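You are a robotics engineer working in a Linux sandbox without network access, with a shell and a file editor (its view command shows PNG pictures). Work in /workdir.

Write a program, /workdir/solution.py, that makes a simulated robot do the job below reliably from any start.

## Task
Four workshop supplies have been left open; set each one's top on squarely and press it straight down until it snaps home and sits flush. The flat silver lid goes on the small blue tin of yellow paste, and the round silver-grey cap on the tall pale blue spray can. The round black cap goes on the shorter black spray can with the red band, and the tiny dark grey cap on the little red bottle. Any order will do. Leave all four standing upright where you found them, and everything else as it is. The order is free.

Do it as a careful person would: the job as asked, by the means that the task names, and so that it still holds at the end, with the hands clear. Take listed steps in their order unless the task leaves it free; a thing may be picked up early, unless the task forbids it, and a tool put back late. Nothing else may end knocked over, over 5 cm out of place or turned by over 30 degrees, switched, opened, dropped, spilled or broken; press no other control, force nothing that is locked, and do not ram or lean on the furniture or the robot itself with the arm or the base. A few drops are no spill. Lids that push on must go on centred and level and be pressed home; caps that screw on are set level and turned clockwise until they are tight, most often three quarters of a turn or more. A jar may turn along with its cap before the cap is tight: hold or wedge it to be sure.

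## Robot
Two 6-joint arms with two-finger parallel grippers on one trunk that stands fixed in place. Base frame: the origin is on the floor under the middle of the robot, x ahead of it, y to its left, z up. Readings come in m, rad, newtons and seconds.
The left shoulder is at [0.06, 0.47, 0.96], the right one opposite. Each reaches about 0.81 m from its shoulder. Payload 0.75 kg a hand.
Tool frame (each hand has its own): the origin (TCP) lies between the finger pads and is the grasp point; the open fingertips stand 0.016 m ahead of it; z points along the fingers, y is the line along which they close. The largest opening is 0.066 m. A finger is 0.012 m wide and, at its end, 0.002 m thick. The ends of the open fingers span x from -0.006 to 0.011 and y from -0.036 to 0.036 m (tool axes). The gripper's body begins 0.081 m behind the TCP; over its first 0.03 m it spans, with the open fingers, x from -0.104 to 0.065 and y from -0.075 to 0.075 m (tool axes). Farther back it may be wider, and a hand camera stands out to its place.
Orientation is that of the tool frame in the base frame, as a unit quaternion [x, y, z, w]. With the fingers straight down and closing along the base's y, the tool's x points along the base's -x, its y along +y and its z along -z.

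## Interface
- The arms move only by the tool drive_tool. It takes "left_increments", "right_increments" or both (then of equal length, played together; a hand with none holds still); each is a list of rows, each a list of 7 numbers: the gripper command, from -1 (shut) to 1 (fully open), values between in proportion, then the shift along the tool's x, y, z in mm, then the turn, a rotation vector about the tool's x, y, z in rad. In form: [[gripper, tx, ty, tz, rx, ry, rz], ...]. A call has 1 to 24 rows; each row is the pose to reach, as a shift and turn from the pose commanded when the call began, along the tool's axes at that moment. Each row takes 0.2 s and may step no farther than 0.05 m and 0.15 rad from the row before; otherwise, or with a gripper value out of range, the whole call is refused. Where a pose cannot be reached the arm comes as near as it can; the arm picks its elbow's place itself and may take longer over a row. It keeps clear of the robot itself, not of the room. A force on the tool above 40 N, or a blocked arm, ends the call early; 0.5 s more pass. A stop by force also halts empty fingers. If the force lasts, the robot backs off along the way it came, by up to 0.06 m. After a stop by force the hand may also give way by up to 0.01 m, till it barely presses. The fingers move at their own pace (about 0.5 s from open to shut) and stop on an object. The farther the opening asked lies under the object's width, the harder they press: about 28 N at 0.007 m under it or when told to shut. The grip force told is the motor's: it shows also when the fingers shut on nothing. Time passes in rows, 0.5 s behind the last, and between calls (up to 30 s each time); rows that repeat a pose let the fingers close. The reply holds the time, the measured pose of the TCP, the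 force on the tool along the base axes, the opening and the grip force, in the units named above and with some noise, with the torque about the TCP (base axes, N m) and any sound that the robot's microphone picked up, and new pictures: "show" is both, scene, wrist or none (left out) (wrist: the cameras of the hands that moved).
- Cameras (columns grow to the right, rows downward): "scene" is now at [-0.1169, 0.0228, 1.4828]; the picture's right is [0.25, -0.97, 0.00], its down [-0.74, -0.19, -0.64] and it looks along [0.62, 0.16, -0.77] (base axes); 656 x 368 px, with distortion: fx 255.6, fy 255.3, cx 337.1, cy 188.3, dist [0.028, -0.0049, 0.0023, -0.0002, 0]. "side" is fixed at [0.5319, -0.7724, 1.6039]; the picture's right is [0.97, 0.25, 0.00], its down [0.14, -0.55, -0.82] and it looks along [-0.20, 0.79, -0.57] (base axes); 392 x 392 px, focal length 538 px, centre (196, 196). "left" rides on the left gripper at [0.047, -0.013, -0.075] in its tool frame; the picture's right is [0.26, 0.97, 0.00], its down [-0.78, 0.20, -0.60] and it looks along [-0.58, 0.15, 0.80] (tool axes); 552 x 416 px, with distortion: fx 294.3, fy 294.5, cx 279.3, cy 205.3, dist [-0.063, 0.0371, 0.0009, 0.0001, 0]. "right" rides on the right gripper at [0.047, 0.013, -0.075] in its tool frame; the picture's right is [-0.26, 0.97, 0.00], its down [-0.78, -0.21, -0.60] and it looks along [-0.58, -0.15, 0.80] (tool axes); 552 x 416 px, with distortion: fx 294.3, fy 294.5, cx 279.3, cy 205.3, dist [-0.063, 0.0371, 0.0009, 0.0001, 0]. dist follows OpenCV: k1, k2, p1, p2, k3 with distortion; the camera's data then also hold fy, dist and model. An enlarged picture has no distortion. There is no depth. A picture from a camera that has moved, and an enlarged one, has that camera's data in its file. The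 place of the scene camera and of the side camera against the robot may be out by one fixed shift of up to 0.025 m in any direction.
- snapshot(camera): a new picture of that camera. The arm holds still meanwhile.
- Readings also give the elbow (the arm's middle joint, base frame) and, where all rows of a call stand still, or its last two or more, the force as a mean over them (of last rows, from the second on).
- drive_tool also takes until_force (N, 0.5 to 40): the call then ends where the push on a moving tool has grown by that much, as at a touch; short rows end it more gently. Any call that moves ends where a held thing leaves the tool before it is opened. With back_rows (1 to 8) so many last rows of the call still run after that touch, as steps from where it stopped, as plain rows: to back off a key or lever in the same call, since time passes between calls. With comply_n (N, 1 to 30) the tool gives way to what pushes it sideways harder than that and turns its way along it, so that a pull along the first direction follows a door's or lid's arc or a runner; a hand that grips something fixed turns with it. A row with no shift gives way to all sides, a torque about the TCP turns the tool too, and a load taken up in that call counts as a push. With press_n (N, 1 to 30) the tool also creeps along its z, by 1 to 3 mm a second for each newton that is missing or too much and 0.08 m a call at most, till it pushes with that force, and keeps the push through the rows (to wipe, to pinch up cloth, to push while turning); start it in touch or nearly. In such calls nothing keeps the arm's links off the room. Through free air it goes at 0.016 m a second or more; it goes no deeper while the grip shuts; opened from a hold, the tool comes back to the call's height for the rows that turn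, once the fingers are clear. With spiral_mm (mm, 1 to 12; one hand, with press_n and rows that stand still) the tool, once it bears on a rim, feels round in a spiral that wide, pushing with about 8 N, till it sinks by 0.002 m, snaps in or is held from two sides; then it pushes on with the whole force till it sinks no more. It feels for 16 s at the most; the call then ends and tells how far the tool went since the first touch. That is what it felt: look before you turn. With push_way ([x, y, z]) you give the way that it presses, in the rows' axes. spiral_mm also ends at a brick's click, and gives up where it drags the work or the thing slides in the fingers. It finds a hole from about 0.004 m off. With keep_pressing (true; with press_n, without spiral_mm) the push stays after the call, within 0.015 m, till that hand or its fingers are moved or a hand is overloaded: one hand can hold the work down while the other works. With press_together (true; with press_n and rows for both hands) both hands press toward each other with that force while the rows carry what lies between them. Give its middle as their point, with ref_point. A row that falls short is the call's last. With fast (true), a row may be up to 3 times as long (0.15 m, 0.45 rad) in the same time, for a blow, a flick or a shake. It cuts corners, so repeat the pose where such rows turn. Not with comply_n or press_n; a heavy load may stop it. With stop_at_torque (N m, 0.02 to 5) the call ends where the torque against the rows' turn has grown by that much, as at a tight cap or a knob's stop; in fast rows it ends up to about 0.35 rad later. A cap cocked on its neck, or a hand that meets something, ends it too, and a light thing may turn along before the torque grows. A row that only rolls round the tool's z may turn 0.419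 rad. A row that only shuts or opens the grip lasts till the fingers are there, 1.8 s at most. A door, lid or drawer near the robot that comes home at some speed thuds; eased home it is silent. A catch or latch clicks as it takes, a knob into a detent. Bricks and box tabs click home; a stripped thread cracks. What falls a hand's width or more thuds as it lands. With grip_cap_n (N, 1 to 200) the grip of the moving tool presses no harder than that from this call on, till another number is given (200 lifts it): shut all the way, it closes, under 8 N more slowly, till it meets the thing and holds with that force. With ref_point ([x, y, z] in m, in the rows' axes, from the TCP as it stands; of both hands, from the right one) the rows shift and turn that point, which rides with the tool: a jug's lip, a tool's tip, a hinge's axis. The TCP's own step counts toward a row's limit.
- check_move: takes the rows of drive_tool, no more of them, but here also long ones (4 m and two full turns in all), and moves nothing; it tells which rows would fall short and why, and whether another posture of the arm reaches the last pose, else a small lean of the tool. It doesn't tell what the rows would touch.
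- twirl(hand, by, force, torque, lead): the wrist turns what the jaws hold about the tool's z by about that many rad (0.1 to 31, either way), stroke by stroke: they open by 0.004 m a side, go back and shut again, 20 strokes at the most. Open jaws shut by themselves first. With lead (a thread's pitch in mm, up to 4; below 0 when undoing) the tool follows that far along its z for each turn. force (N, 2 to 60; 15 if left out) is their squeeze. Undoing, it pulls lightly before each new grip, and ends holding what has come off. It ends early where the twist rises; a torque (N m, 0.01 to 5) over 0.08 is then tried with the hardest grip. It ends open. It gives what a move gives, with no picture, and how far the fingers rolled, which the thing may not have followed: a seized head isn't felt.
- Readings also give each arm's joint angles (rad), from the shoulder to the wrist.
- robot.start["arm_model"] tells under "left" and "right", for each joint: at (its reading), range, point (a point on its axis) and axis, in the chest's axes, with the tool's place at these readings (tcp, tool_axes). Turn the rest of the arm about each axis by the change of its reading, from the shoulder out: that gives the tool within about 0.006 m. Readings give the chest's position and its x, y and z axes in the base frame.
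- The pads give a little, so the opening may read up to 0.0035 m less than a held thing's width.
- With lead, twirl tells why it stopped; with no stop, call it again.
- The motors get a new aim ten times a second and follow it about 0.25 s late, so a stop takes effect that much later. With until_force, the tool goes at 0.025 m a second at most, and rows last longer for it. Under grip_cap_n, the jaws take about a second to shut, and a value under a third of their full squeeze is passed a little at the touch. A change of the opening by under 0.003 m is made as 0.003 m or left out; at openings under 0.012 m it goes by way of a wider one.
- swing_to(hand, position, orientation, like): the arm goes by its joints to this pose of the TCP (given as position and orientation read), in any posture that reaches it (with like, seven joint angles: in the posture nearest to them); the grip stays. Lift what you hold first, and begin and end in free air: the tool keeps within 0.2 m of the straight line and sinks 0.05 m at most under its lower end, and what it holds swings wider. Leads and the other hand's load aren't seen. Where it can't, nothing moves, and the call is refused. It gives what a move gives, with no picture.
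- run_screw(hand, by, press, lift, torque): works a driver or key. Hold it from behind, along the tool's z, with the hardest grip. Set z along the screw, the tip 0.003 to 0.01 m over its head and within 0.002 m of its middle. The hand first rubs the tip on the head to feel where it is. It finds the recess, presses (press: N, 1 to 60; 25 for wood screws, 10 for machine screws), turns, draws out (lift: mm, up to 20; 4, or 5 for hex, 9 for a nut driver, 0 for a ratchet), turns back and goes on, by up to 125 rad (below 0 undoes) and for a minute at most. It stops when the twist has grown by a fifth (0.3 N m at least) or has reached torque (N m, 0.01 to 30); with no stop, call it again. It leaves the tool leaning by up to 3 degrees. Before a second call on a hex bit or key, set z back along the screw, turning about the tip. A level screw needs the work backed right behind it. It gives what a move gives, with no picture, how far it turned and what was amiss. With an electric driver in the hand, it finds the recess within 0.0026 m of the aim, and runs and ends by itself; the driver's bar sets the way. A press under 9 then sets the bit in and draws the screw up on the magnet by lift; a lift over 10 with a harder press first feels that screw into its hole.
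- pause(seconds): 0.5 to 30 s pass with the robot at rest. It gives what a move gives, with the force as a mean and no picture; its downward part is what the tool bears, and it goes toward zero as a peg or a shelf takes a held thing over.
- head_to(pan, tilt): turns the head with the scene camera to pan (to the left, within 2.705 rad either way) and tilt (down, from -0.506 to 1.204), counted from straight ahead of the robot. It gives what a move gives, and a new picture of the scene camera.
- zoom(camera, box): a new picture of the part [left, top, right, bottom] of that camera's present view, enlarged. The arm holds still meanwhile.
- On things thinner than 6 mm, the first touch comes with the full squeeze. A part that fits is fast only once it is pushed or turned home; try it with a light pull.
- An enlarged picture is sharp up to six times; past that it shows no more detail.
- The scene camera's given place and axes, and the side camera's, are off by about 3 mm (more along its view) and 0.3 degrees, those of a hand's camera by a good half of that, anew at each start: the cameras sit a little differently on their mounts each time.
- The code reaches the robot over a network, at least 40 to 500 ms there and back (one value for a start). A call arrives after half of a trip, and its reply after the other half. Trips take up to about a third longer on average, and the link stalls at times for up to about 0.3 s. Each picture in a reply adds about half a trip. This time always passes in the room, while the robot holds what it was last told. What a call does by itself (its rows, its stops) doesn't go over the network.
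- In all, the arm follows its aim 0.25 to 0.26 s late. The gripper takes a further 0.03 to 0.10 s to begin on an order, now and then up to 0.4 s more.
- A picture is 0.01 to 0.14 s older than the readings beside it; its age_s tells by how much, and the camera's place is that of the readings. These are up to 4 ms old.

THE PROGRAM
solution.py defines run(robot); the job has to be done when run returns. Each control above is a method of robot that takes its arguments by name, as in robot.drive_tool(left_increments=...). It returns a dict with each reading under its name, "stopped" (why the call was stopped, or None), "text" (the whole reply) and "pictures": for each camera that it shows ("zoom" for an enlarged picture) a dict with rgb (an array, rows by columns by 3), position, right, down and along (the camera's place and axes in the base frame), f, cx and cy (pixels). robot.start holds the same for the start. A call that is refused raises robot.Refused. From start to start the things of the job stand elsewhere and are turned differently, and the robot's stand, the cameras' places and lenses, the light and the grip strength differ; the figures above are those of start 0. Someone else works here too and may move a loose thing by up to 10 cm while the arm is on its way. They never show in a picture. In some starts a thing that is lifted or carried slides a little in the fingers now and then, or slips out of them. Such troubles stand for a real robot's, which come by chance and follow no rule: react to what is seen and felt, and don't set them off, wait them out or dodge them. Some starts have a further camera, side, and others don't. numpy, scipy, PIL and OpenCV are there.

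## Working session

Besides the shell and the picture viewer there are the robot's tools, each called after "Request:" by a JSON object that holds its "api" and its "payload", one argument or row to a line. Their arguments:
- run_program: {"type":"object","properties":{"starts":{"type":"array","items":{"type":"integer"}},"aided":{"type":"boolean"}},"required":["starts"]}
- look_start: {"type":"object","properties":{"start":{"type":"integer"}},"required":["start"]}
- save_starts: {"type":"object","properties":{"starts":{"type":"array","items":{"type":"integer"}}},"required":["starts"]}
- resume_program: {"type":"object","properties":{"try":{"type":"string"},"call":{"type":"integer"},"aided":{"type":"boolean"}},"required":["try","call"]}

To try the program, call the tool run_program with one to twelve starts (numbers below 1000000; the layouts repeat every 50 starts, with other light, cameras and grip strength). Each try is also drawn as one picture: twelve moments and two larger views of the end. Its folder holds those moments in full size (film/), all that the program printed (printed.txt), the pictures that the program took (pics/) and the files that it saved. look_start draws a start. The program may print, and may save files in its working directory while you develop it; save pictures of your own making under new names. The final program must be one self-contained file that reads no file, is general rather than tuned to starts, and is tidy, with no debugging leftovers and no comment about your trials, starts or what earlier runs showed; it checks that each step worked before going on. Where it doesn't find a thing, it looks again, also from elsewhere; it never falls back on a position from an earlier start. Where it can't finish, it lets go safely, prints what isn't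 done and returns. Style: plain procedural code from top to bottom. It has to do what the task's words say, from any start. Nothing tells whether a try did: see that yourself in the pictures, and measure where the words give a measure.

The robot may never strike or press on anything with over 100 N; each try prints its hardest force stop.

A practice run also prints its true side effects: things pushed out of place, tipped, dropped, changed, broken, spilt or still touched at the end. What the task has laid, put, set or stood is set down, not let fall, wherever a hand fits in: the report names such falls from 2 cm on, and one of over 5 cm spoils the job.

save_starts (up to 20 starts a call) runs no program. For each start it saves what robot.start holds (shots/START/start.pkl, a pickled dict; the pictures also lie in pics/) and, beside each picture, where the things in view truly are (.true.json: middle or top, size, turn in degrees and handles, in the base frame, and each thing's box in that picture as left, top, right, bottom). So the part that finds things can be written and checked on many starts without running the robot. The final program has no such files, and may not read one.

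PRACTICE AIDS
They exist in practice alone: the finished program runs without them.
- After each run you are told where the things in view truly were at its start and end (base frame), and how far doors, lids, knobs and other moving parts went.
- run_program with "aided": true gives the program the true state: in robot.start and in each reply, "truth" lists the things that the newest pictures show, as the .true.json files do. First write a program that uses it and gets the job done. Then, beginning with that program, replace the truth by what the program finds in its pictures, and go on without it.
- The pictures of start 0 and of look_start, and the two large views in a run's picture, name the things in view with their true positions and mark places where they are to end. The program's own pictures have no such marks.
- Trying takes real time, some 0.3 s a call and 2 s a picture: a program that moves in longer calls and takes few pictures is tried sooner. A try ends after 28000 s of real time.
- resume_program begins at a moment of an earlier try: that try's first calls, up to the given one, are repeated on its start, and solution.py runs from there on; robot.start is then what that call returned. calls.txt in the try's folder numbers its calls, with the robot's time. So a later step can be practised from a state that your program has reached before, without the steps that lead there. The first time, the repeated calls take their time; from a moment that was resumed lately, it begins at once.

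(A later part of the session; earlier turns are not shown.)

Request:
{"api": "run_program", "payload": {
  "starts": [3,4,55,7,8,9,10,11,17,20,22,24],
  "aided": true
}}

```text
start 3: the program ran to its end; ended at 562 s after 440 calls; force stops 0; side effects: none; picture: runs/017_start3/film.png
truly, at the start (base frame, m): flux tin middle [0.633, -0.241, 0.908], turned -175.0 degrees; zinc spray can middle [0.575, -0.102, 0.988], turned 106.0 degrees; glue activator can middle [0.527, 0.053, 0.972], turned 8.0 degrees; threadlock bottle middle [0.421, 0.197, 0.925], turned -121.0 degrees
truly, at the end (base frame, m): flux tin middle [0.634, -0.242, 0.908], turned -175.0 degrees; zinc spray can middle [0.576, -0.102, 0.988], turned 107.0 degrees; glue activator can middle [0.527, 0.053, 0.972], turned 8.0 degrees; threadlock bottle middle [0.422, 0.197, 0.925], turned -121.0 degrees; threadlock cap middle [0.422, 0.197, 0.947], turned -149.0 degrees
truly, parts that move: glue activator can button slides from 0 (shut) to 3 (open) mm: -0 at the start, -0 to -0 on the way, -0 at the end; desk fan vanes turns from 0 (shut) to 180 (open) degrees: 0 at the start, 0 to 0 on the way, 0 at the end; desk fan speed dial turns from 0 (shut) to 120 (open) degrees: 0 at the start, 0 to 0 on the way, 0 at the end; zinc spray can button slides from 0 (shut) to 3 (open) mm: -0 at the start, -0 to -0 on the way, -0 at the end; kitchen scale tare button slides from 0 (shut) to 2 (open) mm: -0 at the start, -0 to -0 on the way, -0 at the end; top side bench drawer slides from 0 (shut) to 420 (open) mm: -0 at the start, -0 to -0 on the way, -0 at the end; middle side bench drawer slides from 0 (shut) to 420 (open) mm: 0 at the start, 0 to 0 on the way, 0 at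 the end
The lid is on the tin.
The tiny cap is on the bottle.
The black cap is on the black can.
The silver cap is on the blue can.

start 4: the program ran to its end; ended at 641 s after 459 calls; force stops 0; side effects: none; picture: runs/017_start4/film.png
truly, at the start (base frame, m): flux tin middle [0.571, -0.213, 0.908], turned 13.0 degrees; zinc spray can middle [0.602, -0.08, 0.988], turned 111.0 degrees; glue activator can middle [0.538, 0.015, 0.972], turned -152.0 degrees; threadlock bottle middle [0.468, 0.269, 0.925], turned 62.0 degrees; threadlock cap middle [0.45, 0.189, 0.907], turned -90.0 degrees; glue activator can button middle [0.538, 0.015, 1.053], slid to -0.0 (shut 0.0, open 0.003); glue activator can cap middle [0.45, 0.079, 0.919], turned -90.0 degrees; zinc spray can cap middle [0.45, -0.041, 0.919], turned -90.0 degrees; zinc spray can button middle [0.602, -0.08, 1.086], slid to -0.0 (shut 0.0, open 0.003); flux tin lid middle [0.45, -0.161, 0.902], turned -90.0 degrees
truly, at the end (base frame, m): flux tin middle [0.571, -0.212, 0.908], turned 13.0 degrees; zinc spray can middle [0.602, -0.08, 0.988], turned 110.0 degrees; glue activator can middle [0.539, 0.013, 0.972], turned -152.0 degrees; threadlock bottle middle [0.469, 0.268, 0.925], turned 62.0 degrees; threadlock cap middle [0.469, 0.268, 0.947], turned -78.0 degrees
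truly, parts that move: glue activator can button slides from 0 (shut) to 3 (open) mm: -0 at the start, -0 to -0 on the way, -0 at the end; zinc spray can button slides from 0 (shut) to 3 (open) mm: -0 at the start, -0 to -0 on the way, -0 at the end; desk fan vanes turns from 0 (shut) to 180 (open) degrees: 0 at the start, 0 to 0 on the way, 0 at the end; kitchen scale tare button slides from 0 (shut) to 2 (open) mm: -0 at the start, -0 to -0 on the way, -0 at the end; top side bench drawer slides from 0 (shut) to 420 (open) mm: -0 at the start, -0 to -0 on the way, -0 at the end; middle side bench drawer slides from 0 (shut) to 420 (open) mm: 0 at the start, 0 to 0 on the way, 0 at the end
the right arm was stopped: stopped in row 4 (right hand): the held thing left the tool; the commanded pose is now the measured one
The lid is on the tin.
The tiny cap is on the bottle.
The black cap is on the black can.
The silver cap is on the blue can.

start 55: the program ran to its end; ended at 914 s after 763 calls; force stops 0; side effects: none; picture: runs/017_start55/film.png
truly, at the start (base frame, m): flux tin middle [0.481, -0.118, 0.908], turned -48.0 degrees; zinc spray can middle [0.468, -0.015, 0.988], turned -107.0 degrees; glue activator can middle [0.511, 0.131, 0.972], turned 31.0 degrees; threadlock bottle middle [0.5, 0.294, 0.925], turned -15.0 degrees; glue activator can button middle [0.511, 0.131, 1.053], slid to -0.0 (shut 0.0, open 0.003); glue activator can cap middle [0.4, 0.235, 0.919], turned -90.0 degrees; zinc spray can cap middle [0.4, 0.115, 0.919], turned -90.0 degrees; zinc spray can button middle [0.468, -0.015, 1.086], slid to -0.0 (shut 0.0, open 0.003); threadlock cap middle [0.4, 0.345, 0.907], turned -90.0 degrees; flux tin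 lid middle [0.4, -0.005, 0.902], turned -90.0 degrees; aluminium block middle [0.66, -0.39, 0.915], turned -90.0 degrees
truly, at the end (base frame, m): flux tin middle [0.48, -0.119, 0.908], turned -49.0 degrees; zinc spray can middle [0.468, -0.014, 0.988], turned -107.0 degrees; glue activator can middle [0.511, 0.131, 0.972], turned 31.0 degrees; threadlock bottle middle [0.498, 0.293, 0.925], turned -16.0 degrees; threadlock cap middle [0.498, 0.293, 0.947], turned 66.0 degrees; glue activator can cap middle [0.511, 0.131, 1.058], turned -91.0 degrees; glue activator can button middle [0.511, 0.131, 1.053], slid to -0.0 (shut 0.0, open 0.003)
truly, parts that move: glue activator can button slides from 0 (shut) to 3 (open) mm: -0 at the start, -0 to -0 on the way, -0 at the end; zinc spray can button slides from 0 (shut) to 3 (open) mm: -0 at the start, -0 to -0 on the way, -0 at the end; desk fan vanes turns from 0 (shut) to 180 (open) degrees: 0 at the start, 0 to 0 on the way, 0 at the end; desk fan speed dial turns from 0 (shut) to 120 (open) degrees: 0 at the start, 0 to 0 on the way, 0 at the end; kitchen scale tare button slides from 0 (shut) to 2 (open) mm: -0 at the start, -0 to -0 on the way, -0 at the end; top side bench drawer slides from 0 (shut) to 420 (open) mm: -0 at the start, -0 to -0 on the way, -0 at the end; middle side bench drawer slides from 0 (shut) to 420 (open) mm: 0 at the start, 0 to 0 on the way, 0 at the end
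The lid is NOT fast on the tin.
The tiny cap is on the bottle.
The black cap is on the black can.
The silver cap is on the blue can.

start 7: the program ran to its end; ended at 648 s after 419 calls; force stops 0; side effects: none; picture: runs/017_start7/film.png
truly, at the start (base frame, m): flux tin middle [0.559, -0.26, 0.908], turned 114.0 degrees; zinc spray can middle [0.596, -0.165, 0.988], turned -70.0 degrees; glue activator can middle [0.634, -0.063, 0.972], turned 68.0 degrees; threadlock bottle middle [0.517, 0.027, 0.925], turned 158.0 degrees; zinc spray can cap middle [0.45, -0.147, 0.919], turned -90.0 degrees; glue activator can cap middle [0.45, -0.027, 0.919], turned -90.0 degrees; zinc spray can button middle [0.596, -0.165, 1.086], slid to -0.0 (shut 0.0, open 0.003); flux tin lid middle [0.45, -0.267, 0.902], turned -90.0 degrees; glue activator can button middle [0.634, -0.063, 1.053], slid to -0.0 (shut 0.0, open 0.003); threadlock cap middle [0.45, 0.083, 0.907], turned -90.0 degrees
truly, at the end (base frame, m): flux tin middle [0.561, -0.259, 0.908], turned 114.0 degrees; zinc spray can middle [0.596, -0.165, 0.988], turned -69.0 degrees; glue activator can middle [0.634, -0.063, 0.972], turned 68.0 degrees; threadlock bottle middle [0.517, 0.027, 0.925], turned 159.0 degrees
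truly, parts that move: zinc spray can button slides from 0 (shut) to 3 (open) mm: -0 at the start, -0 to -0 on the way, -0 at the end; glue activator can button slides from 0 (shut) to 3 (open) mm: -0 at the start, -0 to -0 on the way, -0 at the end; desk fan vanes turns from 0 (shut) to 180 (open) degrees: 0 at the start, 0 to 0 on the way, 0 at the end; desk fan speed dial turns from 0 (shut) to 120 (open) degrees: 0 at the start, 0 to 0 on the way, 0 at the end; kitchen scale tare button slides from 0 (shut) to 2 (open) mm: -0 at the start, -0 to -0 on the way, -0 at the end; top side bench drawer slides from 0 (shut) to 420 (open) mm: -0 at the start, -0 to -0 on the way, -0 at the end; middle side bench drawer slides from 0 (shut) to 420 (open) mm: 0 at the start, 0 to 0 on the way, 0 at the end
The lid is on the tin.
The tiny cap is on the bottle.
The black cap is on the black can.
The silver cap is on the blue can.

start 8: the program ran to its end; ended at 734 s after 459 calls; force stops 0; side effects: none; picture: runs/017_start8/film.png
truly, at the start (base frame, m): flux tin middle [0.475, -0.122, 0.908], turned 118.0 degrees; zinc spray can middle [0.562, 0.038, 0.988], turned 113.0 degrees; glue activator can middle [0.546, 0.126, 0.972], turned -94.0 degrees; threadlock bottle middle [0.407, 0.431, 0.925], turned -36.0 degrees; glue activator can cap middle [0.4, 0.247, 0.919], turned -90.0 degrees; threadlock cap middle [0.4, 0.357, 0.907], turned -90.0 degrees; glue activator can button middle [0.546, 0.126, 1.053], slid to -0.0 (shut 0.0, open 0.003); zinc spray can cap middle [0.4, 0.127, 0.919], turned -90.0 degrees; zinc spray can button middle [0.562, 0.038, 1.086], slid to -0.0 (shut 0.0, open 0.003); flux tin lid middle [0.4, 0.007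, 0.902], turned -90.0 degrees; aluminium block middle [0.66, -0.44, 0.915], turned -90.0 degrees
truly, at the end (base frame, m): flux tin middle [0.474, -0.121, 0.908], turned 119.0 degrees; zinc spray can middle [0.563, 0.038, 0.988], turned 113.0 degrees; glue activator can middle [0.547, 0.126, 0.972], turned -94.0 degrees; threadlock bottle middle [0.408, 0.431, 0.925], turned -37.0 degrees; threadlock cap middle [0.408, 0.431, 0.947], turned 73.0 degrees
truly, parts that move: glue activator can button slides from 0 (shut) to 3 (open) mm: -0 at the start, -0 to -0 on the way, -0 at the end; zinc spray can button slides from 0 (shut) to 3 (open) mm: -0 at the start, -0 to -0 on the way, -0 at the end; desk fan vanes turns from 0 (shut) to 180 (open) degrees: 0 at the start, 0 to 0 on the way, 0 at the end; desk fan speed dial turns from 0 (shut) to 120 (open) degrees: 0 at the start, 0 to 0 on the way, 0 at the end; kitchen scale tare button slides from 0 (shut) to 2 (open) mm: -0 at the start, -0 to -0 on the way, -0 at the end; top side bench drawer slides from 0 (shut) to 420 (open) mm: -0 at the start, -0 to -0 on the way, -0 at the end; middle side bench drawer slides from 0 (shut) to 420 (open) mm: 0 at the start, 0 to 0 on the way, 0 at the end
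The lid is on the tin.
The tiny cap is on the bottle.
The black cap is on the black can.
The silver cap is on the blue can.

start 9: the program ran to its end; ended at 859 s after 657 calls; force stops 2, the hardest at 40 N; side effects: zinc spray tipped; zinc spray was pushed out of place; picture: runs/017_start9/film.png
truly, at the start (base frame, m): flux tin middle [0.578, -0.098, 0.908], turned 58.0 degrees; zinc spray can middle [0.508, -0.218, 0.988], turned -132.0 degrees; glue activator can middle [0.478, 0.059, 0.972], turned -5.0 degrees; threadlock bottle middle [0.436, 0.134, 0.925], turned -66.0 degrees; zinc spray can button middle [0.508, -0.218, 1.086], slid to -0.0 (shut 0.0, open 0.003); zinc spray can cap middle [0.4, -0.071, 0.919], turned -90.0 degrees; glue activator can button middle [0.478, 0.059, 1.053], slid to -0.0 (shut 0.0, open 0.003); flux tin lid middle [0.4, -0.191, 0.902], turned -90.0 degrees; glue activator can cap middle [0.4, 0.049, 0.919], turned -90.0 degrees; threadlock cap middle [0.4, 0.159, 0.907], turned -90.0 degrees; guide rail middle [0.63, 0.5, 0.907], turned -90.0 degrees
truly, at the end (base frame, m): flux tin middle [0.581, -0.096, 0.908], turned 59.0 degrees; zinc spray can middle [0.436, -0.059, 0.931], turned 128.0 degrees; glue activator can middle [0.478, 0.059, 0.972], turned -5.0 degrees; threadlock bottle middle [0.437, 0.134, 0.925], turned -65.0 degrees; threadlock cap middle [0.437, 0.134, 0.947], turned -108.0 degrees
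truly, parts that move: zinc spray can button slides from 0 (shut) to 3 (open) mm: -0 at the start, -0 to -0 on the way, -0 at the end; glue activator can button slides from 0 (shut) to 3 (open) mm: -0 at the start, -0 to -0 on the way, -0 at the end; desk fan vanes turns from 0 (shut) to 180 (open) degrees: 0 at the start, 0 to 0 on the way, 0 at the end; desk fan speed dial turns from 0 (shut) to 120 (open) degrees: 0 at the start, 0 to 0 on the way, 0 at the end; kitchen scale tare button slides from 0 (shut) to 2 (open) mm: -0 at the start, -0 to -0 on the way, -0 at the end; top side bench drawer slides from 0 (shut) to 420 (open) mm: -0 at the start, -0 to -0 on the way, -0 at the end; middle side bench drawer slides from 0 (shut) to 420 (open) mm: 0 at the start, 0 to 0 on the way, 0 at the end
the right arm was stopped: stopped in row 3 (right hand): the force on the tool passed its limit at 40 N (the readings are from after the stop); the commanded pose is now the measured one
the right arm was stopped: stopped in row 9 (right hand): the held thing left the tool; the commanded pose is now the measured one
the right arm was stopped: stopped in row 24 (right hand): the force on the tool passed its limit at 40 N (the readings are from after the stop); the commanded pose is now the measured one
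the right arm was stopped: stopped in row 4 (right hand): the held thing left the tool; the commanded pose is now the measured one
The lid is on the tin.
The tiny cap is on the bottle.
The black cap is on the black can.
The silver cap is NOT fast on the blue can.

start 10: the program ran to its end; ended at 545 s after 443 calls; force stops 0; side effects: none; picture: runs/017_start10/film.png
truly, at the start (base frame, m): flux tin middle [0.477, 0.076, 0.908], turned 172.0 degrees; zinc spray can middle [0.58, 0.147, 0.988], turned 66.0 degrees; glue activator can middle [0.5, 0.288, 0.972], turned 84.0 degrees; threadlock bottle middle [0.398, 0.272, 0.925], turned -163.0 degrees; glue activator can button middle [0.5, 0.288, 1.053], slid to -0.0 (shut 0.0, open 0.003); glue activator can cap middle [0.4, 0.216, 0.919], turned -90.0 degrees; zinc spray can cap middle [0.4, 0.096, 0.919], turned -90.0 degrees; threadlock cap middle [0.4, 0.326, 0.907], turned -90.0 degrees; zinc spray can button middle [0.58, 0.147, 1.086], slid to -0.0 (shut 0.0, open 0.003); flux tin lid middle [0.4, -0.024, 0.902], turned -90.0 degrees; aluminium block middle [0.66, -0.44, 0.915], turned -90.0 degrees
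truly, at the end (base frame, m): flux tin middle [0.477, 0.076, 0.908], turned 172.0 degrees; zinc spray can middle [0.58, 0.147, 0.988], turned 66.0 degrees; glue activator can middle [0.5, 0.288, 0.972], turned 84.0 degrees; threadlock bottle middle [0.398, 0.27, 0.925], turned -163.0 degrees; glue activator can cap middle [0.5, 0.288, 1.058], turned 147.0 degrees; glue activator can button middle [0.5, 0.288, 1.053], slid to -0.0 (shut 0.0, open 0.003); threadlock cap middle [0.398, 0.27, 0.947], turned 40.0 degrees
truly, parts that move: glue activator can button slides from 0 (shut) to 3 (open) mm: -0 at the start, -0 to -0 on the way, -0 at the end; zinc spray can button slides from 0 (shut) to 3 (open) mm: -0 at the start, -0 to -0 on the way, -0 at the end; desk fan vanes turns from 0 (shut) to 180 (open) degrees: 0 at the start, 0 to 0 on the way, 0 at the end; desk fan speed dial turns from 0 (shut) to 120 (open) degrees: 0 at the start, 0 to 0 on the way, 0 at the end; kitchen scale tare button slides from 0 (shut) to 2 (open) mm: -0 at the start, -0 to -0 on the way, -0 at the end; top side bench drawer slides from 0 (shut) to 420 (open) mm: -0 at the start, -0 to -0 on the way, -0 at the end; middle side bench drawer slides from 0 (shut) to 420 (open) mm: 0 at the start, 0 to 0 on the way, 0 at the end; spray bottle trigger turns from 0 (shut) to 20 (open) degrees: -0 at the start, -0 to -0 on the way, -0 at the end
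The lid is on the tin.
The tiny cap is on the bottle.
The black cap is on the black can.
The silver cap is on the blue can.

start 11: the program ran to its end; ended at 706 s after 488 calls; force stops 0; side effects: none; picture: runs/017_start11/film.png
truly, at the start (base frame, m): flux tin middle [0.547, -0.109, 0.908], turned 161.0 degrees; zinc spray can middle [0.57, 0.008, 0.988], turned -81.0 degrees; glue activator can middle [0.561, 0.114, 0.972], turned -44.0 degrees; threadlock bottle middle [0.522, 0.316, 0.925], turned -116.0 degrees; glue activator can cap middle [0.4, 0.06, 0.919], turned -90.0 degrees; threadlock cap middle [0.4, 0.17, 0.907], turned -90.0 degrees; glue activator can button middle [0.561, 0.114, 1.053], slid to -0.0 (shut 0.0, open 0.003); zinc spray can button middle [0.57, 0.008, 1.086], slid to -0.0 (shut 0.0, open 0.003); zinc spray can cap middle [0.4, -0.06, 0.919], turned -90.0 degrees; flux tin lid middle [0.4, -0.18, 0.902], turned -90.0 degrees
truly, at the end (base frame, m): flux tin middle [0.546, -0.109, 0.908], turned 161.0 degrees; zinc spray can middle [0.57, 0.008, 0.988], turned -81.0 degrees; glue activator can middle [0.563, 0.114, 0.972], turned -44.0 degrees; threadlock bottle middle [0.523, 0.316, 0.925], turned -116.0 degrees; threadlock cap middle [0.523, 0.316, 0.947], turned 164.0 degrees
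truly, parts that move: glue activator can button slides from 0 (shut) to 3 (open) mm: -0 at the start, -0 to -0 on the way, -0 at the end; zinc spray can button slides from 0 (shut) to 3 (open) mm: -0 at the start, -0 to -0 on the way, -0 at the end; desk fan vanes turns from 0 (shut) to 180 (open) degrees: 0 at the start, 0 to 0 on the way, 0 at the end; desk fan speed dial turns from 0 (shut) to 120 (open) degrees: 0 at the start, 0 to 0 on the way, 0 at the end; kitchen scale tare button slides from 0 (shut) to 2 (open) mm: -0 at the start, -0 to -0 on the way, -0 at the end; top side bench drawer slides from 0 (shut) to 420 (open) mm: -0 at the start, -0 to -0 on the way, -0 at the end; middle side bench drawer slides from 0 (shut) to 420 (open) mm: 0 at the start, 0 to 0 on the way, 0 at the end; spray bottle trigger turns from 0 (shut) to 20 (open) degrees: -0 at the start, -0 to -0 on the way, -0 at the end
The lid is on the tin.
The tiny cap is on the bottle.
The black cap is on the black can.
The silver cap is on the blue can.

start 17: the program ran to its end; ended at 585 s after 468 calls; force stops 0; side effects: none; picture: runs/017_start17/film.png
truly, at the start (base frame, m): flux tin middle [0.641, -0.258, 0.908], turned 86.0 degrees; zinc spray can middle [0.579, -0.002, 0.988], turned 81.0 degrees; glue activator can middle [0.578, 0.105, 0.972], turned -7.0 degrees; threadlock bottle middle [0.579, 0.244, 0.925], turned -133.0 degrees; zinc spray can cap middle [0.465, -0.04, 0.919], turned -90.0 degrees; glue activator can cap middle [0.465, 0.08, 0.919], turned -90.0 degrees; zinc spray can button middle [0.579, -0.002, 1.086], slid to -0.0 (shut 0.0, open 0.003); flux tin lid middle [0.465, -0.16, 0.902], turned -90.0 degrees; glue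 activator can button middle [0.578, 0.105, 1.053], slid to -0.0 (shut 0.0, open 0.003); threadlock cap middle [0.465, 0.19, 0.907], turned -90.0 degrees
truly, at the end (base frame, m): flux tin middle [0.64, -0.254, 0.908], turned 86.0 degrees; zinc spray can middle [0.579, -0.002, 0.988], turned 81.0 degrees; glue activator can middle [0.577, 0.103, 0.972], turned -6.0 degrees; threadlock bottle middle [0.579, 0.244, 0.925], turned -133.0 degrees
truly, parts that move: zinc spray can button slides from 0 (shut) to 3 (open) mm: -0 at the start, -0 to -0 on the way, -0 at the end; glue activator can button slides from 0 (shut) to 3 (open) mm: -0 at the start, -0 to -0 on the way, -0 at the end; desk fan vanes turns from 0 (shut) to 180 (open) degrees: 0 at the start, 0 to 0 on the way, 0 at the end; desk fan speed dial turns from 0 (shut) to 120 (open) degrees: 0 at the start, 0 to 0 on the way, 0 at the end; kitchen scale tare button slides from 0 (shut) to 2 (open) mm: -0 at the start, -0 to -0 on the way, -0 at the end; top side bench drawer slides from 0 (shut) to 420 (open) mm: -0 at the start, -0 to -0 on the way, -0 at the end; middle side bench drawer slides from 0 (shut) to 420 (open) mm: 0 at the start, 0 to 0 on the way, 0 at the end
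The lid is on the tin.
The tiny cap is on the bottle.
The black cap is on the black can.
The silver cap is on the blue can.

start 20: the program ran to its end; ended at 795 s after 479 calls; force stops 0; side effects: none; picture: runs/017_start20/film.png
truly, at the start (base frame, m): flux tin middle [0.694, -0.187, 0.908], turned -121.0 degrees; zinc spray can middle [0.623, -0.016, 0.988], turned -136.0 degrees; glue activator can middle [0.664, 0.155, 0.972], turned 84.0 degrees; threadlock bottle middle [0.474, 0.306, 0.925], turned 175.0 degrees; glue activator can cap middle [0.5, 0.129, 0.919], turned -90.0 degrees; threadlock cap middle [0.5, 0.239, 0.907], turned -90.0 degrees; zinc spray can cap middle [0.5, 0.009, 0.919], turned -90.0 degrees; glue activator can button middle [0.664, 0.155, 1.053], slid to -0.0 (shut 0.0, open 0.003); zinc spray can button middle [0.623, -0.016, 1.086], slid to -0.0 (shut 0.0, open 0.003)
truly, at the end (base frame, m): flux tin middle [0.696, -0.185, 0.908], turned -120.0 degrees; zinc spray can middle [0.623, -0.016, 0.988], turned -136.0 degrees; glue activator can middle [0.664, 0.155, 0.972], turned 85.0 degrees; threadlock bottle middle [0.475, 0.306, 0.925], turned 174.0 degrees; threadlock cap middle [0.475, 0.306, 0.947], turned 65.0 degrees
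truly, parts that move: glue activator can button slides from 0 (shut) to 3 (open) mm: -0 at the start, -0 to -0 on the way, -0 at the end; zinc spray can button slides from 0 (shut) to 3 (open) mm: -0 at the start, -0 to -0 on the way, -0 at the end; kitchen scale tare button slides from 0 (shut) to 2 (open) mm: -0 at the start, -0 to -0 on the way, -0 at the end; top side bench drawer slides from 0 (shut) to 420 (open) mm: 0 at the start, 0 to 0 on the way, 0 at the end; middle side bench drawer slides from 0 (shut) to 420 (open) mm: 0 at the start, 0 to 0 on the way, 0 at the end
The lid is on the tin.
The tiny cap is on the bottle.
The black cap is on the black can.
The silver cap is on the blue can.

start 22: the program ran to its end; ended at 1005 s after 634 calls; force stops 0; side effects: none; picture: runs/017_start22/film.png
truly, at the start (base frame, m): flux tin middle [0.593, -0.211, 0.908], turned -72.0 degrees; zinc spray can middle [0.605, -0.029, 0.988], turned -174.0 degrees; glue activator can middle [0.576, 0.134, 0.972], turned 46.0 degrees; threadlock bottle middle [0.498, 0.346, 0.925], turned -173.0 degrees; glue activator can cap middle [0.45, 0.096, 0.919], turned -90.0 degrees; glue activator can button middle [0.576, 0.134, 1.053], slid to -0.0 (shut 0.0, open 0.003); threadlock cap middle [0.45, 0.206, 0.907], turned -90.0 degrees; zinc spray can cap middle [0.45, -0.024, 0.919], turned -90.0 degrees; zinc spray can button middle [0.605, -0.029, 1.086], slid to -0.0 (shut 0.0, open 0.003); flux tin lid middle [0.45, -0.144, 0.902], turned -90.0 degrees
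truly, at the end (base frame, m): flux tin middle [0.593, -0.211, 0.908], turned -72.0 degrees; zinc spray can middle [0.606, -0.029, 0.988], turned -173.0 degrees; glue activator can middle [0.576, 0.134, 0.972], turned 45.0 degrees; threadlock bottle middle [0.499, 0.346, 0.925], turned -174.0 degrees; threadlock cap middle [0.499, 0.346, 0.947], turned -61.0 degrees
truly, parts that move: glue activator can button slides from 0 (shut) to 3 (open) mm: -0 at the start, -0 to -0 on the way, -0 at the end; zinc spray can button slides from 0 (shut) to 3 (open) mm: -0 at the start, -0 to -0 on the way, -0 at the end; desk fan vanes turns from 0 (shut) to 180 (open) degrees: 0 at the start, 0 to 0 on the way, 0 at the end; desk fan speed dial turns from 0 (shut) to 120 (open) degrees: 0 at the start, 0 to 0 on the way, 0 at the end; kitchen scale tare button slides from 0 (shut) to 2 (open) mm: -0 at the start, -0 to -0 on the way, -0 at the end; top side bench drawer slides from 0 (shut) to 420 (open) mm: -0 at the start, -0 to -0 on the way, -0 at the end; middle side bench drawer slides from 0 (shut) to 420 (open) mm: 0 at the start, 0 to 0 on the way, 0 at the end; spray bottle trigger turns from 0 (shut) to 20 (open) degrees: -0 at the start, -0 to -0 on the way, -0 at the end
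the lid cannot be set on as it is held
the lid cannot be set on as it is held
the tin is not where it was
the tin is not where it was
The lid is NOT fast on the tin.
The tiny cap is on the bottle.
The black cap is on the black can.
The silver cap is on the blue can.

start 24: the program ran to its end; ended at 666 s after 444 calls; force stops 0; side effects: none; picture: runs/017_start24/film.png
truly, at the start (base frame, m): flux tin middle [0.511, -0.221, 0.908], turned 15.0 degrees; zinc spray can middle [0.607, -0.004, 0.988], turned -88.0 degrees; glue activator can middle [0.587, 0.088, 0.972], turned -14.0 degrees; threadlock bottle middle [0.71, 0.318, 0.925], turned -68.0 degrees; glue activator can button middle [0.587, 0.088, 1.053], slid to -0.0 (shut 0.0, open 0.003); glue activator can cap middle [0.509, 0.13, 0.919], turned -90.0 degrees; zinc spray can cap middle [0.509, 0.01, 0.919], turned -90.0 degrees; zinc spray can button middle [0.607, -0.004, 1.086], slid to -0.0 (shut 0.0, open 0.003); threadlock cap middle [0.509, 0.24, 0.907], turned -90.0 degrees; flux tin lid middle [0.509, -0.11, 0.902], turned -90.0 degrees
truly, at the end (base frame, m): flux tin middle [0.512, -0.222, 0.908], turned 15.0 degrees; zinc spray can middle [0.608, -0.004, 0.988], turned -88.0 degrees; glue activator can middle [0.587, 0.088, 0.972], turned -14.0 degrees; threadlock bottle middle [0.71, 0.318, 0.925], turned -68.0 degrees; flux tin lid middle [0.512, -0.222, 0.92], turned -165.0 degrees
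truly, parts that move: glue activator can button slides from 0 (shut) to 3 (open) mm: -0 at the start, -0 to -0 on the way, -0 at the end; zinc spray can button slides from 0 (shut) to 3 (open) mm: -0 at the start, -0 to -0 on the way, -0 at the end; kitchen scale tare button slides from 0 (shut) to 2 (open) mm: -0 at the start, -0 to -0 on the way, -0 at the end; top side bench drawer slides from 0 (shut) to 420 (open) mm: -0 at the start, -0 to -0 on the way, -0 at the end; middle side bench drawer slides from 0 (shut) to 420 (open) mm: 0 at the start, 0 to 0 on the way, 0 at the end; spray bottle trigger turns from 0 (shut) to 20 (open) degrees: -0 at the start, -0 to -0 on the way, -0 at the end; desk fan speed dial turns from 0 (shut) to 120 (open) degrees: 0 at the start, 0 to 0 on the way, 0 at the end
The lid is on the tin.
The tiny cap is on the bottle.
The black cap is on the black can.
The silver cap is on the blue can.
```

```bash
cd /workdir; for s in 55 9 22; do echo "--- $s"; grep -E '==|TROUBLE|EVENT|END| end|pushed|route|lost|unseen|FOUND.*!' runs/017_start$s/log.txt | sed 's/; the commanded.*one//; s/(the readings.*stop)//' | cut -c1-170 | head -42; done; echo --- 4;  grep -E -B3 -A6 'EVENT.*left the' runs/017_start4/log.txt | cut -c1-220
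```

```text
--- 55
== lid set right pitch 51 off -24 head 90 cost 7.6 t 67
 route 0.55
 route 0.28
 end 12 False lid:[ 482 -121  919] t0 y-48.0 tin:[ 480 -118  908] t0 y-49.0
== lid push right pitch 18 off 0 head 45 cost 0.0 t 225
 pushed 15 False lid:[ 483 -121  919] t0 y-48.0 tin:[ 480 -118  908] t0 y-49.0
== lid push right pitch 18 off 0 head 45 cost 0.0 t 297
 pushed 18 False lid:[ 484 -121  919] t0 y-48.0 tin:[ 480 -118  908] t0 y-49.0
== lid push right pitch 15 off 0 head 50 cost 0.0 t 369
 pushed 21 False lid:[ 484 -122  919] t0 y-48.0 tin:[ 480 -119  908] t0 y-49.0
== lid push right pitch 15 off 0 head 50 cost 0.0 t 438
 pushed 24 False lid:[ 485 -123  919] t0 y-48.0 tin:[ 480 -119  908] t0 y-49.0
== lid push right pitch 15 off 0 head 50 cost 0.0 t 506
 pushed 27 False lid:[ 485 -123  919] t0 y-48.0 tin:[ 480 -119  908] t0 y-49.0
== tiny cap set left pitch 15 off 0 head 340 cost 0.0 t 574
 route 0.31
 route 0.17
   EVENT 658.90 snap None [0.0145, 0.0]
 end 39 True tiny cap:[498 293 947] t0 y66.0 bottle:[498 293 925] t0 y-16.0
== black cap set left pitch 30 off 0 head 325 cost 0.0 t 681
 route 0.36
 route 0.29
   EVENT 767.00 snap None [0.0447, 0.0]
 end 51 True black cap:[ 511  131 1058] t0 y-91.0 black can:[511 131 972] t0 y31.0
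== silver cap set right pitch 42 off 0 head 55 cost 0.1 t 788
 route 1.01
 route 0.78
   EVENT 893.80 snap None [0.0596, 0.0477]
 end 63 True silver ca:[ 468  -14 1091] t0 y-95.0 blue can:[468 -14 988] t0 y-107.0
END [False, True, True, True] 913.70 87.95
--- 9
== lid set right pitch 24 off 0 head 270 cost 5.2 t 68
 route 0.50
 route 1.19
   EVENT 137.10 None stopped in row 3 (right hand): the force on the tool passed its limit at 40 N  [0.0659, 0.0408]
TROUBLE the right arm was stopped: stopped in row 3 (right hand): the force on the tool passed its limit at 40 N  137.10 [0.0659, 0.0408]
FOUND 10 lid^/10:0.00! blue ca/10:0.64 black c/10:0.58 tin/10:0.98 bottle/10:0.75 silver /10:0.80 black c/10:0.76 lid/10:0.95 tiny ca/10:0.85
== lid set right pitch 24 off 0 head 45 cost 4.9 t 193
 route 0.63
   EVENT 248.50 thud stopped in row 9 (right hand): the held thing left the tool [0.0659, 0.0]
TROUBLE the right arm was stopped: stopped in row 9 (right hand): the held thing left the tool 248.50 [0.0659, 0.0]
FOUND 16 lid^/10:0.00! blue ca/10:0.63 black c/10:0.58 tin/10:0.98 bottle/10:0.76 silver /10:0.80 black c/10:0.76 lid/10:0.00! lid/None:0.94 tiny ca/10:0.84
== tiny cap set left pitch 18 off 0 head 320 cost 0.0 t 266
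 route 0.44
 route 0.17
   EVENT 359.00 snap None [0.0149, 0.0559]
 end 27 True tiny cap:[437 134 947] t0 y-108.0 bottle:[437 134 925] t0 y-65.0
FOUND 28 lid^/10:0.00! tiny ca^/10:0.82 blue ca/10:0.63 black c/10:0.58 tin/10:0.98 silver /10:0.79 black c/10:0.76 lid/10:0.94
== black cap set left pitch 33 off 0 head 315 cost 0.0 t 378
 route 0.53
 route 0.28
   EVENT 479.80 snap None [0.0454, 0.0559]
 end 39 True black cap:[ 479   58 1058] t0 y-91.0 black can:[479  58 972] t0 y-5.0
FOUND 40 lid^/10:0.00! tiny ca^/10:0.85 black c^/10:0.65 blue ca/10:0.64 tin/10:0.98 silver /10:0.79 lid/10:0.94
== silver cap set right pitch 30 off 0 head 50 cost 0.0 t 501
 route 0.50
 route 0.39
   EVENT 616.50 snap None [0.0602, 0.0478]
 end 51 True silver ca:[ 509 -218 1091] t0 y-114.0 blue can:[ 509 -218  988] t0 y-132.0
FOUND 52 lid^/10:0.00! tiny ca^/10:0.85 black c^/10:0.65 silver ^/10:0.73 tin/10:0.98 lid/10:0.95
== lid move right pitch 6 off 0 head 232 cost 2.4 t 636
   EVENT 646.10 None stopped in row 24 (right hand): the force on the tool passed its limit at 40 N  [0.0602, 0.0567]
TROUBLE the right arm was stopped: stopped in row 24 (right hand): the force on the tool passed its limit at 40 N  646.10 [0.0602, 0.0567]
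FOUND 53 lid^/10:0.00! tiny ca^/10:0.84 black c^/10:0.65 silver ^/10:0.00! silver ^/110:0.15! blue ca/10:0.00! blue ca/None:0.17! tin/10:0.98 silver /10:0.00! silver /Non
== lid set right pitch 30 off 0 head 52 cost 0.2 t 664
 route 0.51
   EVENT 708.30 None stopped in row 4 (right hand): the held thing left the tool [0.0602, 0.0]
TROUBLE the right arm was stopped: stopped in row 4 (right hand): the held thing left the tool 708.30 [0.0602, 0.0]
FOUND 59 lid^/10:0.00! tiny ca^/10:0.84 black c^/10:0.66 blue ca/None:0.17! tin/10:0.98 silver /None:0.31! lid/10:0.88
== lid set right pitch 30 off 0 head 51 cost 0.2 t 723
 route 0.50
 route 0.12
   EVENT 838.60 snap None [0.0602, 0.0408]
--- 22
== lid set right pitch 48 off 24 head 90 cost 7.6 t 80
 route 0.47
TROUBLE the lid cannot be set on as it is held 145.50 [0.0659, 0.0407]
FOUND 9 lid^/10:0.00! blue ca/10:0.66 black c/10:0.65 tin/10:0.97 bottle/10:0.84 silver /10:0.78 black c/10:0.85 lid/10:0.94 tiny ca/10:0.93
== lid set right pitch 51 off 24 head 320 cost 7.9 t 205
 route 0.50
TROUBLE the lid cannot be set on as it is held 255.00 [0.0659, 0.0407]
FOUND 17 lid^/10:0.00! blue ca/10:0.67 black c/10:0.66 tin/10:0.97 bottle/10:0.84 silver /10:0.79 black c/10:0.84 lid/10:0.95 tiny ca/10:0.92
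== lid set right pitch 51 off 24 head 309 cost 7.8 t 318
 route 0.50
 route 0.35
TROUBLE the tin is not where it was 384.40 [0.0659, 0.0407]
 route 0.48
TROUBLE the tin is not where it was 429.20 [0.0659, 0.0407]
FOUND 29 lid^/10:0.00! blue ca/10:0.69 black c/10:0.66 tin/10:0.97 bottle/10:0.84 silver /10:0.78 black c/10:0.83 lid/10:0.94 tiny ca/10:0.92
== tiny cap set left pitch 15 off 0 head 325 cost 0.0 t 496
 route 0.42
 route 0.22
   EVENT 614.90 snap None [0.0148, 0.0559]
 end 40 True tiny cap:[499 346 947] t0 y-61.0 bottle:[499 346 925] t0 y-174.0
FOUND 41 lid^/10:0.00! tiny ca^/10:0.84 blue ca/10:0.68 black c/10:0.66 tin/10:0.97 silver /10:0.78 black c/10:0.85 lid/10:0.94
== black cap set left pitch 39 off 0 head 35 cost 0.1 t 634
 route 0.49
 route 0.32
   EVENT 792.30 snap None [0.0448, 0.0559]
 end 52 True black cap:[ 576  134 1058] t0 y-159.0 black can:[576 134 972] t0 y45.0
FOUND 53 lid^/10:0.00! tiny ca^/10:0.86 black c^/10:0.77 blue ca/10:0.67 tin/10:0.97 silver /10:0.79 lid/10:0.95
== silver cap set right pitch 60 off 0 head 340 cost 1.5 t 816
 route 0.56
 route 0.42
   EVENT 976.30 snap None [0.0596, 0.0481]
 end 64 True silver ca:[ 606  -29 1091] t0 y-31.0 blue can:[606 -29 988] t0 y-173.0
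FOUND 65 lid^/10:0.00! tiny ca^/10:0.86 black c^/10:0.77 silver ^/10:0.78 tin/10:0.97 lid/10:0.94
END [False, True, True, True] 1000.60 97.18
--- 4
 route 0.19
 held 7 1 0.91 0.91 slip [ 0.7 -0.2 -1.7  0.2  0.8 -0.1] base 0.98 [-0.1 -0.3 -0.   0.  -0.  -0.1] REL [-0.5  0.3 50.9  1.3  0.8  0.4] sw [0.2 0. ] gap 40.8 lid:[ 571 -213  953] t1 y14.0 tin:[ 571 -213  908] t0 y13.0
 held 8 1 0.91 0.91 slip [ 0.1  0.  -0.2  0.   0.1  0. ] base 0.98 [-0.1  0.1  0.  -0.   0.   0. ] REL [ 0.4 -0.4 44.6  0.5  0.2 -0.4] sw [0. 0.] gap 40.8 lid:[ 572 -214  946] t0 y13.0 tin:[ 571 -213  908] t0 y13.0
   EVENT 159.00 None stopped in row 4 (right hand): the held thing left the tool; the commanded pose is now the measured one [0.066, 0.0]
TROUBLE the right arm was stopped: stopped in row 4 (right hand): the held thing left the tool; the commanded pose is now the measured one 159.00 [0.066, 0.0]
FOUND 9 lid^/10:0.89 blue ca/10:0.69 black c/10:0.57 bottle/10:0.66 silver /10:0.82 black c/10:0.85 tiny ca/10:0.86
== lid push right pitch 15 off 0 head 25 cost 0.0 t 178
 look 10 1 0.75 [ 0.2  0.5 -0.4 -0.  -0.  -0.4] [ 575.3 -208.9  918.2] lid:[ 571 -213  921] t0 y13.0
   step [ 0.2  0.2 25.5 -0.9  0.1 11.6] F [19.3 10.3  3.2] lead [  1.1 -25.6  19.8  -6.3 -16.1   4.5] gap 0.0
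   step [-0.5 -0.2 22.3 -0.7  0.2 11.6] F [21.3 10.4  3.6] lead [  1.7 -26.8  16.6  -7.5 -15.3   5.1] gap 0.0
```

```bash
cd /workdir && sh(){ sed 's/ lead \[[^]]*\]//; s/ sw \[[^]]*\]//; s/  */ /g' | cut -c1-215; }; echo 55; sed -n '/== lid set/,/ end /p' runs/017_start55/log.txt | sh | awk '!/step/ || NR%3==0'; echo 4; sed -n '/== lid set/,/EVENT/p' runs/017_start4/log.txt | sh | grep -E 'off|held'; echo 9; sed -n '/== lid set/,/EVENT/p' runs/017_start9/log.txt | sh | grep -E '==|off|held|EVENT'
```

```text
55
== lid set right pitch 51 off -24 head 90 cost 7.6 t 67
 route 0.55
 look 2 0 0.72 [-0.3 1.1 -0.3 0.3 0. -0.4] [395. -11.3 900.1] lid:[400 -5 902] t0 y-90.0
 look 3 0 0.77 [-0.2 3. -0.7 -0.2 -0.1 0.2] [394.8 -8.4 899.4] lid:[400 -5 902] t0 y-90.0
 look 4 0 0.89 [ 0.3 2.4 -0.1 -0.3 0.2 -0.2] [395.1 -6. 899.3] lid:[400 -5 902] t0 y-90.0
 off [ 0.4 -0.2 -0.3 -0. 0.3 -0.4] F [0.9 1.7 5.2]
 held 5 0 0.91 0.91 slip [-0.4 -0. 0.2 0.1 0.1 0.4] base REL [-80.4 115.2 -0.6 0.1 0.2 -42.2] gap 40.7 lid:[400 -5 902] t0 y-90.0 tin:[ 481 -118 908] t0 y-48.0
 held 6 0 0.92 0.92 slip [-0.1 0. 0.1 0. -0. -0. ] base REL [-80.8 115.1 19.1 -0.3 0.3 -41.6] gap 40.7 lid:[400 -5 922] t1 y-90.0 tin:[ 481 -118 908] t0 y-48.0
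 route 0.28
 held 7 1 0.85 0.85 slip [-0.5 0.1 0.7 0.2 0.1 -0.1] base 0.98 [0. 0.1 0. 0.1 0.1 0.1] REL [-2. -0.2 51.4 -0.5 -0.2 0.5] gap 40.7 lid:[ 481 -121 954] t1 y-48.0 tin:[ 481 -118 908] t0 y-48.0
 held 8 1 0.91 0.91 slip [-0.1 0. 0.3 0. -0. 0. ] base 0.98 [-0.1 0. -0.1 -0. 0. 0. ] REL [ 0.1 -0.6 41.1 0.2 0.1 -0.4] gap 40.7 lid:[ 484 -121 944] t0 y-49.0 tin:[ 481 -118 908] t0 y-48.0
 held 9 1 0.94 0.94 slip [ 0.1 -0. -0.1 -0. 0.1 -0. ] base 0.94 [ 0.1 -0.3 -0.1 -0.1 -0.1 -0. ] REL [-0.7 0.5 33.4 0.2 0.2 -0. ] gap 40.7 lid:[ 483 -121 936] t0 y-48.0 tin:[ 481 -118 908] t0 y-48.0
 held 10 1 0.93 0.93 slip [-0. -0. 0. 0.1 0. 0. ] base 0.92 [ 0. 0. 0.2 -0. -0. -0.2] REL [ 1.9 0.7 26.8 -0.9 -0.7 -0.8] gap 40.7 lid:[ 485 -120 929] t1 y-49.0 tin:[ 481 -118 908] t0 y-48.0
 held 11 1 0.94 0.94 slip [ 0. 0. -0. -0.1 -0. -0. ] base 0.94 [-0.2 0.1 0. 0. 0. 0. ] REL [ 2.5 0.6 28. -1. -0.8 -0.5] gap 40.7 lid:[ 486 -120 931] t1 y-49.0 tin:[ 481 -118 908] t0 y-48.0
 step [-0.9 -0.4 21.4 0.4 0.1 0.7] F [-19.1 -7.3 -3.6] gap 40.7
 step [-0.2 0.5 26.7 -0.4 0.3 -0.4] F [31.5 12.1 -0.3] gap 40.7
 step [ 0.4 0.2 27. -0.9 0.4 -0.2] F [-4.8 -1.6 -3.5] gap 40.7
 step [-0.8 0.4 18.8 -0.6 0.4 -0.5] F [ 3.1 1.8 -3.4] gap 40.7
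 step [ 0.3 0.2 16.2 -1.1 0.4 -0.9] F [ 3.2 1.1 -1.7] gap 40.7
 step [-0.1 0.9 15.9 -0.2 -0.2 0.4] F [-20.1 -7.1 8. ] gap 40.7
 step [-0.2 0.3 15.5 -0.2 0. 0.3] F [-0.1 0.1 15.8] gap 40.7
 step [-0.2 -0.1 15.1 -0.7 0.6 0.6] F [ 7.2 4.3 18.4] gap 40.7
 step [-0.3 -0.5 13.6 -0.6 0.4 0.5] F [ 2.3 0.4 21.6] gap 40.7
 step [ 0.3 -0.5 13.5 -0.5 0.4 0.6] F [-0.7 0.1 23.4] gap 40.7
 end 12 False lid:[ 482 -121 919] t0 y-48.0 tin:[ 480 -118 908] t0 y-49.0
4
== lid set right pitch 15 off 0 head 270 cost 0.0 t 72
 off [-0.2 -0.4 -0.1 -0.3 0.2 -0. ] F [4.1 4.4 1.8]
 held 5 1 0.94 0.94 slip [-0.5 0.5 -0.5 -0.2 0. 0.2] base REL [-122.1 50.2 -0. -0.3 -0. 76.5] gap 40.8 lid:[ 449 -161 903] t0 y-90.0 tin:[ 571 -213 908] t0 y13.0
 held 6 1 0.94 0.94 slip [ 0. 0. -0. 0.1 0. -0. ] base REL [-121.7 51.3 25.2 -0.8 -0.6 76.7] gap 40.8 lid:[ 449 -160 929] t1 y-90.0 tin:[ 571 -213 908] t0 y13.0
 held 7 1 0.91 0.91 slip [ 0.7 -0.2 -1.7 0.2 0.8 -0.1] base 0.98 [-0.1 -0.3 -0. 0. -0. -0.1] REL [-0.5 0.3 50.9 1.3 0.8 0.4] gap 40.8 lid:[ 571 -213 953] t1 y14.0 tin:[ 571 -213 908] t0 y13.0
 held 8 1 0.91 0.91 slip [ 0.1 0. -0.2 0. 0.1 0. ] base 0.98 [-0.1 0.1 0. -0. 0. 0. ] REL [ 0.4 -0.4 44.6 0.5 0.2 -0.4] gap 40.8 lid:[ 572 -214 946] t0 y13.0 tin:[ 571 -213 908] t0 y13.0
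 EVENT 159.00 None stopped in row 4 (right hand): the held thing left the tool; the commanded pose is now the measured one [0.066, 0.0]
9
== lid set right pitch 24 off 0 head 270 cost 5.2 t 68
 off [ 0.2 0.3 -0.4 -0.1 0. 0.3] F [-0.3 -0.4 4.1]
 held 5 1 0.95 0.95 slip [-0.6 0.6 0.5 -0.3 -0.3 -0.1] base REL [-176.1 -92.2 -0.3 -0.2 0.4 32. ] gap 40.8 lid:[ 401 -191 903] t0 y-90.0 tin:[578 -98 908] t0 y58.0
 held 6 1 0.95 0.95 slip [-0. 0. 0.1 0.1 0. 0. ] base REL [-177.6 -93.3 20.3 0. 0.4 31.7] gap 40.8 lid:[ 400 -192 923] t0 y-90.0 tin:[578 -98 908] t0 y58.0
 held 7 1 0.79 0.82 slip [ 0.3 -0.2 -1.2 -0.2 1.1 -0. ] base 0.99 [-0.1 -0.1 0. -0. 0. -0. ] REL [-3.3 0.6 50.5 1. 1. 0.5] gap 40.8 lid:[575 -97 953] t0 y58.0 tin:[578 -98 908] t0 y58.0
 EVENT 137.10 None stopped in row 3 (right hand): the force on the tool passed its limit at 40 N (the readings are from after the stop); the commanded pose is now the measured one [0.0659, 0.0408]
== lid set right pitch 24 off 0 head 45 cost 4.9 t 193
 off [ 0.3 -0.6 -0.9 -0.7 -0. -0.2] F [-18.4 -18.9 -3.8]
 held 14 1 0.88 0.88 slip [-0.2 0.5 -0.8 -0.2 0.5 -0. ] base REL [-75.2 62.2 0.8 0.5 0.2 -13.2] gap 40.8 lid:[503 -35 903] t1 y45.0 tin:[578 -98 908] t0 y58.0
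 held 15 1 0.86 0.86 slip [ 0. -0. -0.1 -0. -0. -0. ] base REL [-77.9 62.4 22.5 1. 0.1 -13.1] gap 40.8 lid:[501 -35 924] t0 y45.0 tin:[578 -98 908] t0 y58.0
 EVENT 248.50 thud stopped in row 9 (right hand): the held thing left the tool; the commanded pose is now the measured one [0.0659, 0.0]
== lid set right pitch 30 off 0 head 52 cost 0.2 t 664
 off [-0.1 -0.8 0. 0.4 0.9 0. ] F [4.5 3.6 5.5]
 held 57 1 0.82 0.82 slip [-0. 0.4 -0.1 -0.8 0.4 -0. ] base REL [-85.2 -25.4 0.5 0.7 -0.3 -6.2] gap 40.8 lid:[ 496 -123 903] t0 y52.0 tin:[580 -98 908] t0 y59.0
 held 58 1 0.79 0.79 slip [-0.1 -0.2 0.4 0. -0.2 0. ] base REL [-86.4 -27.1 18.8 0.7 0.2 -6.1] gap 40.8 lid:[ 495 -124 921] t1 y53.0 tin:[580 -98 908] t0 y59.0
 EVENT 708.30 None stopped in row 4 (right hand): the held thing left the tool; the commanded pose is now the measured one [0.0602, 0.0]
== lid set right pitch 30 off 0 head 51 cost 0.2 t 723
 off [-0.4 1.4 0.4 0. 0.1 -0.2] F [2.9 3.5 5. ]
 held 63 1 0.83 0.83 slip [ 0.5 0.5 -1. -1.1 0.3 0.7] base REL [-88.4 -25.8 0.5 1.2 -0.6 -7.9] gap 40.8 lid:[ 493 -123 903] t1 y51.0 tin:[580 -98 908] t0 y59.0
 held 64 1 0.80 0.80 slip [ 0. -0.1 -0. -0.1 -0.1 0.1] base REL [-89.2 -26.9 19.6 1.5 -0.2 -7.7] gap 40.8 lid:[ 492 -124 922] t1 y51.0 tin:[580 -98 908] t0 y59.0
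 held 65 1 0.80 0.80 slip [ 0.1 0.1 0. -0.1 -0. -0.1] base 1.00 [-0.1 0.1 -0.1 0. 0. 0. ] REL [ 0.8 -0.4 53.8 0. -0.2 0.2] gap 40.8 lid:[582 -97 956] t1 y59.0 tin:[580 -98 908] t0 y59.0
 held 66 1 0.78 0.78 slip [-0. 0. -0. -0.1 0. 0. ] base 1.00 [ 0.1 -0.1 0. -0. -0. -0. ] REL [ 1.8 0.9 48.7 -1.2 -0.1 -0.1] gap 40.8 lid:[583 -96 951] t2 y58.0 tin:[580 -98 908] t0 y59.0
 held 67 1 0.82 0.82 slip [ 0. 0. -0.1 0.2 -0. -0. ] base 0.99 [-0.1 -0.2 0. -0. 0. -0. ] REL [ 0.5 0.2 34.6 0.8 0.2 0.1] gap 40.8 lid:[581 -97 936] t0 y59.0 tin:[580 -98 908] t0 y59.0
 held 68 1 0.83 0.83 slip [-0. -0. -0. 0.1 -0. -0. ] base 0.98 [-0.2 0.6 -0. -0. -0. 0.1] REL [ 1.1 -0.9 25.2 0.5 0.2 0.3] gap 40.8 lid:[582 -97 927] t1 y59.0 tin:[580 -97 908] t0 y59.0
 held 69 1 0.83 0.83 slip [ 0. -0. 0. 0. -0. -0.] base 0.98 [ 0.1 0. -0. 0. 0. -0. ] REL [ 1.3 -0.9 25.7 0.3 0.2 0.1] gap 40.8 lid:[582 -97 928] t1 y59.0 tin:[580 -97 908] t0 y59.0
 EVENT 838.60 snap None [0.0602, 0.0408]
```

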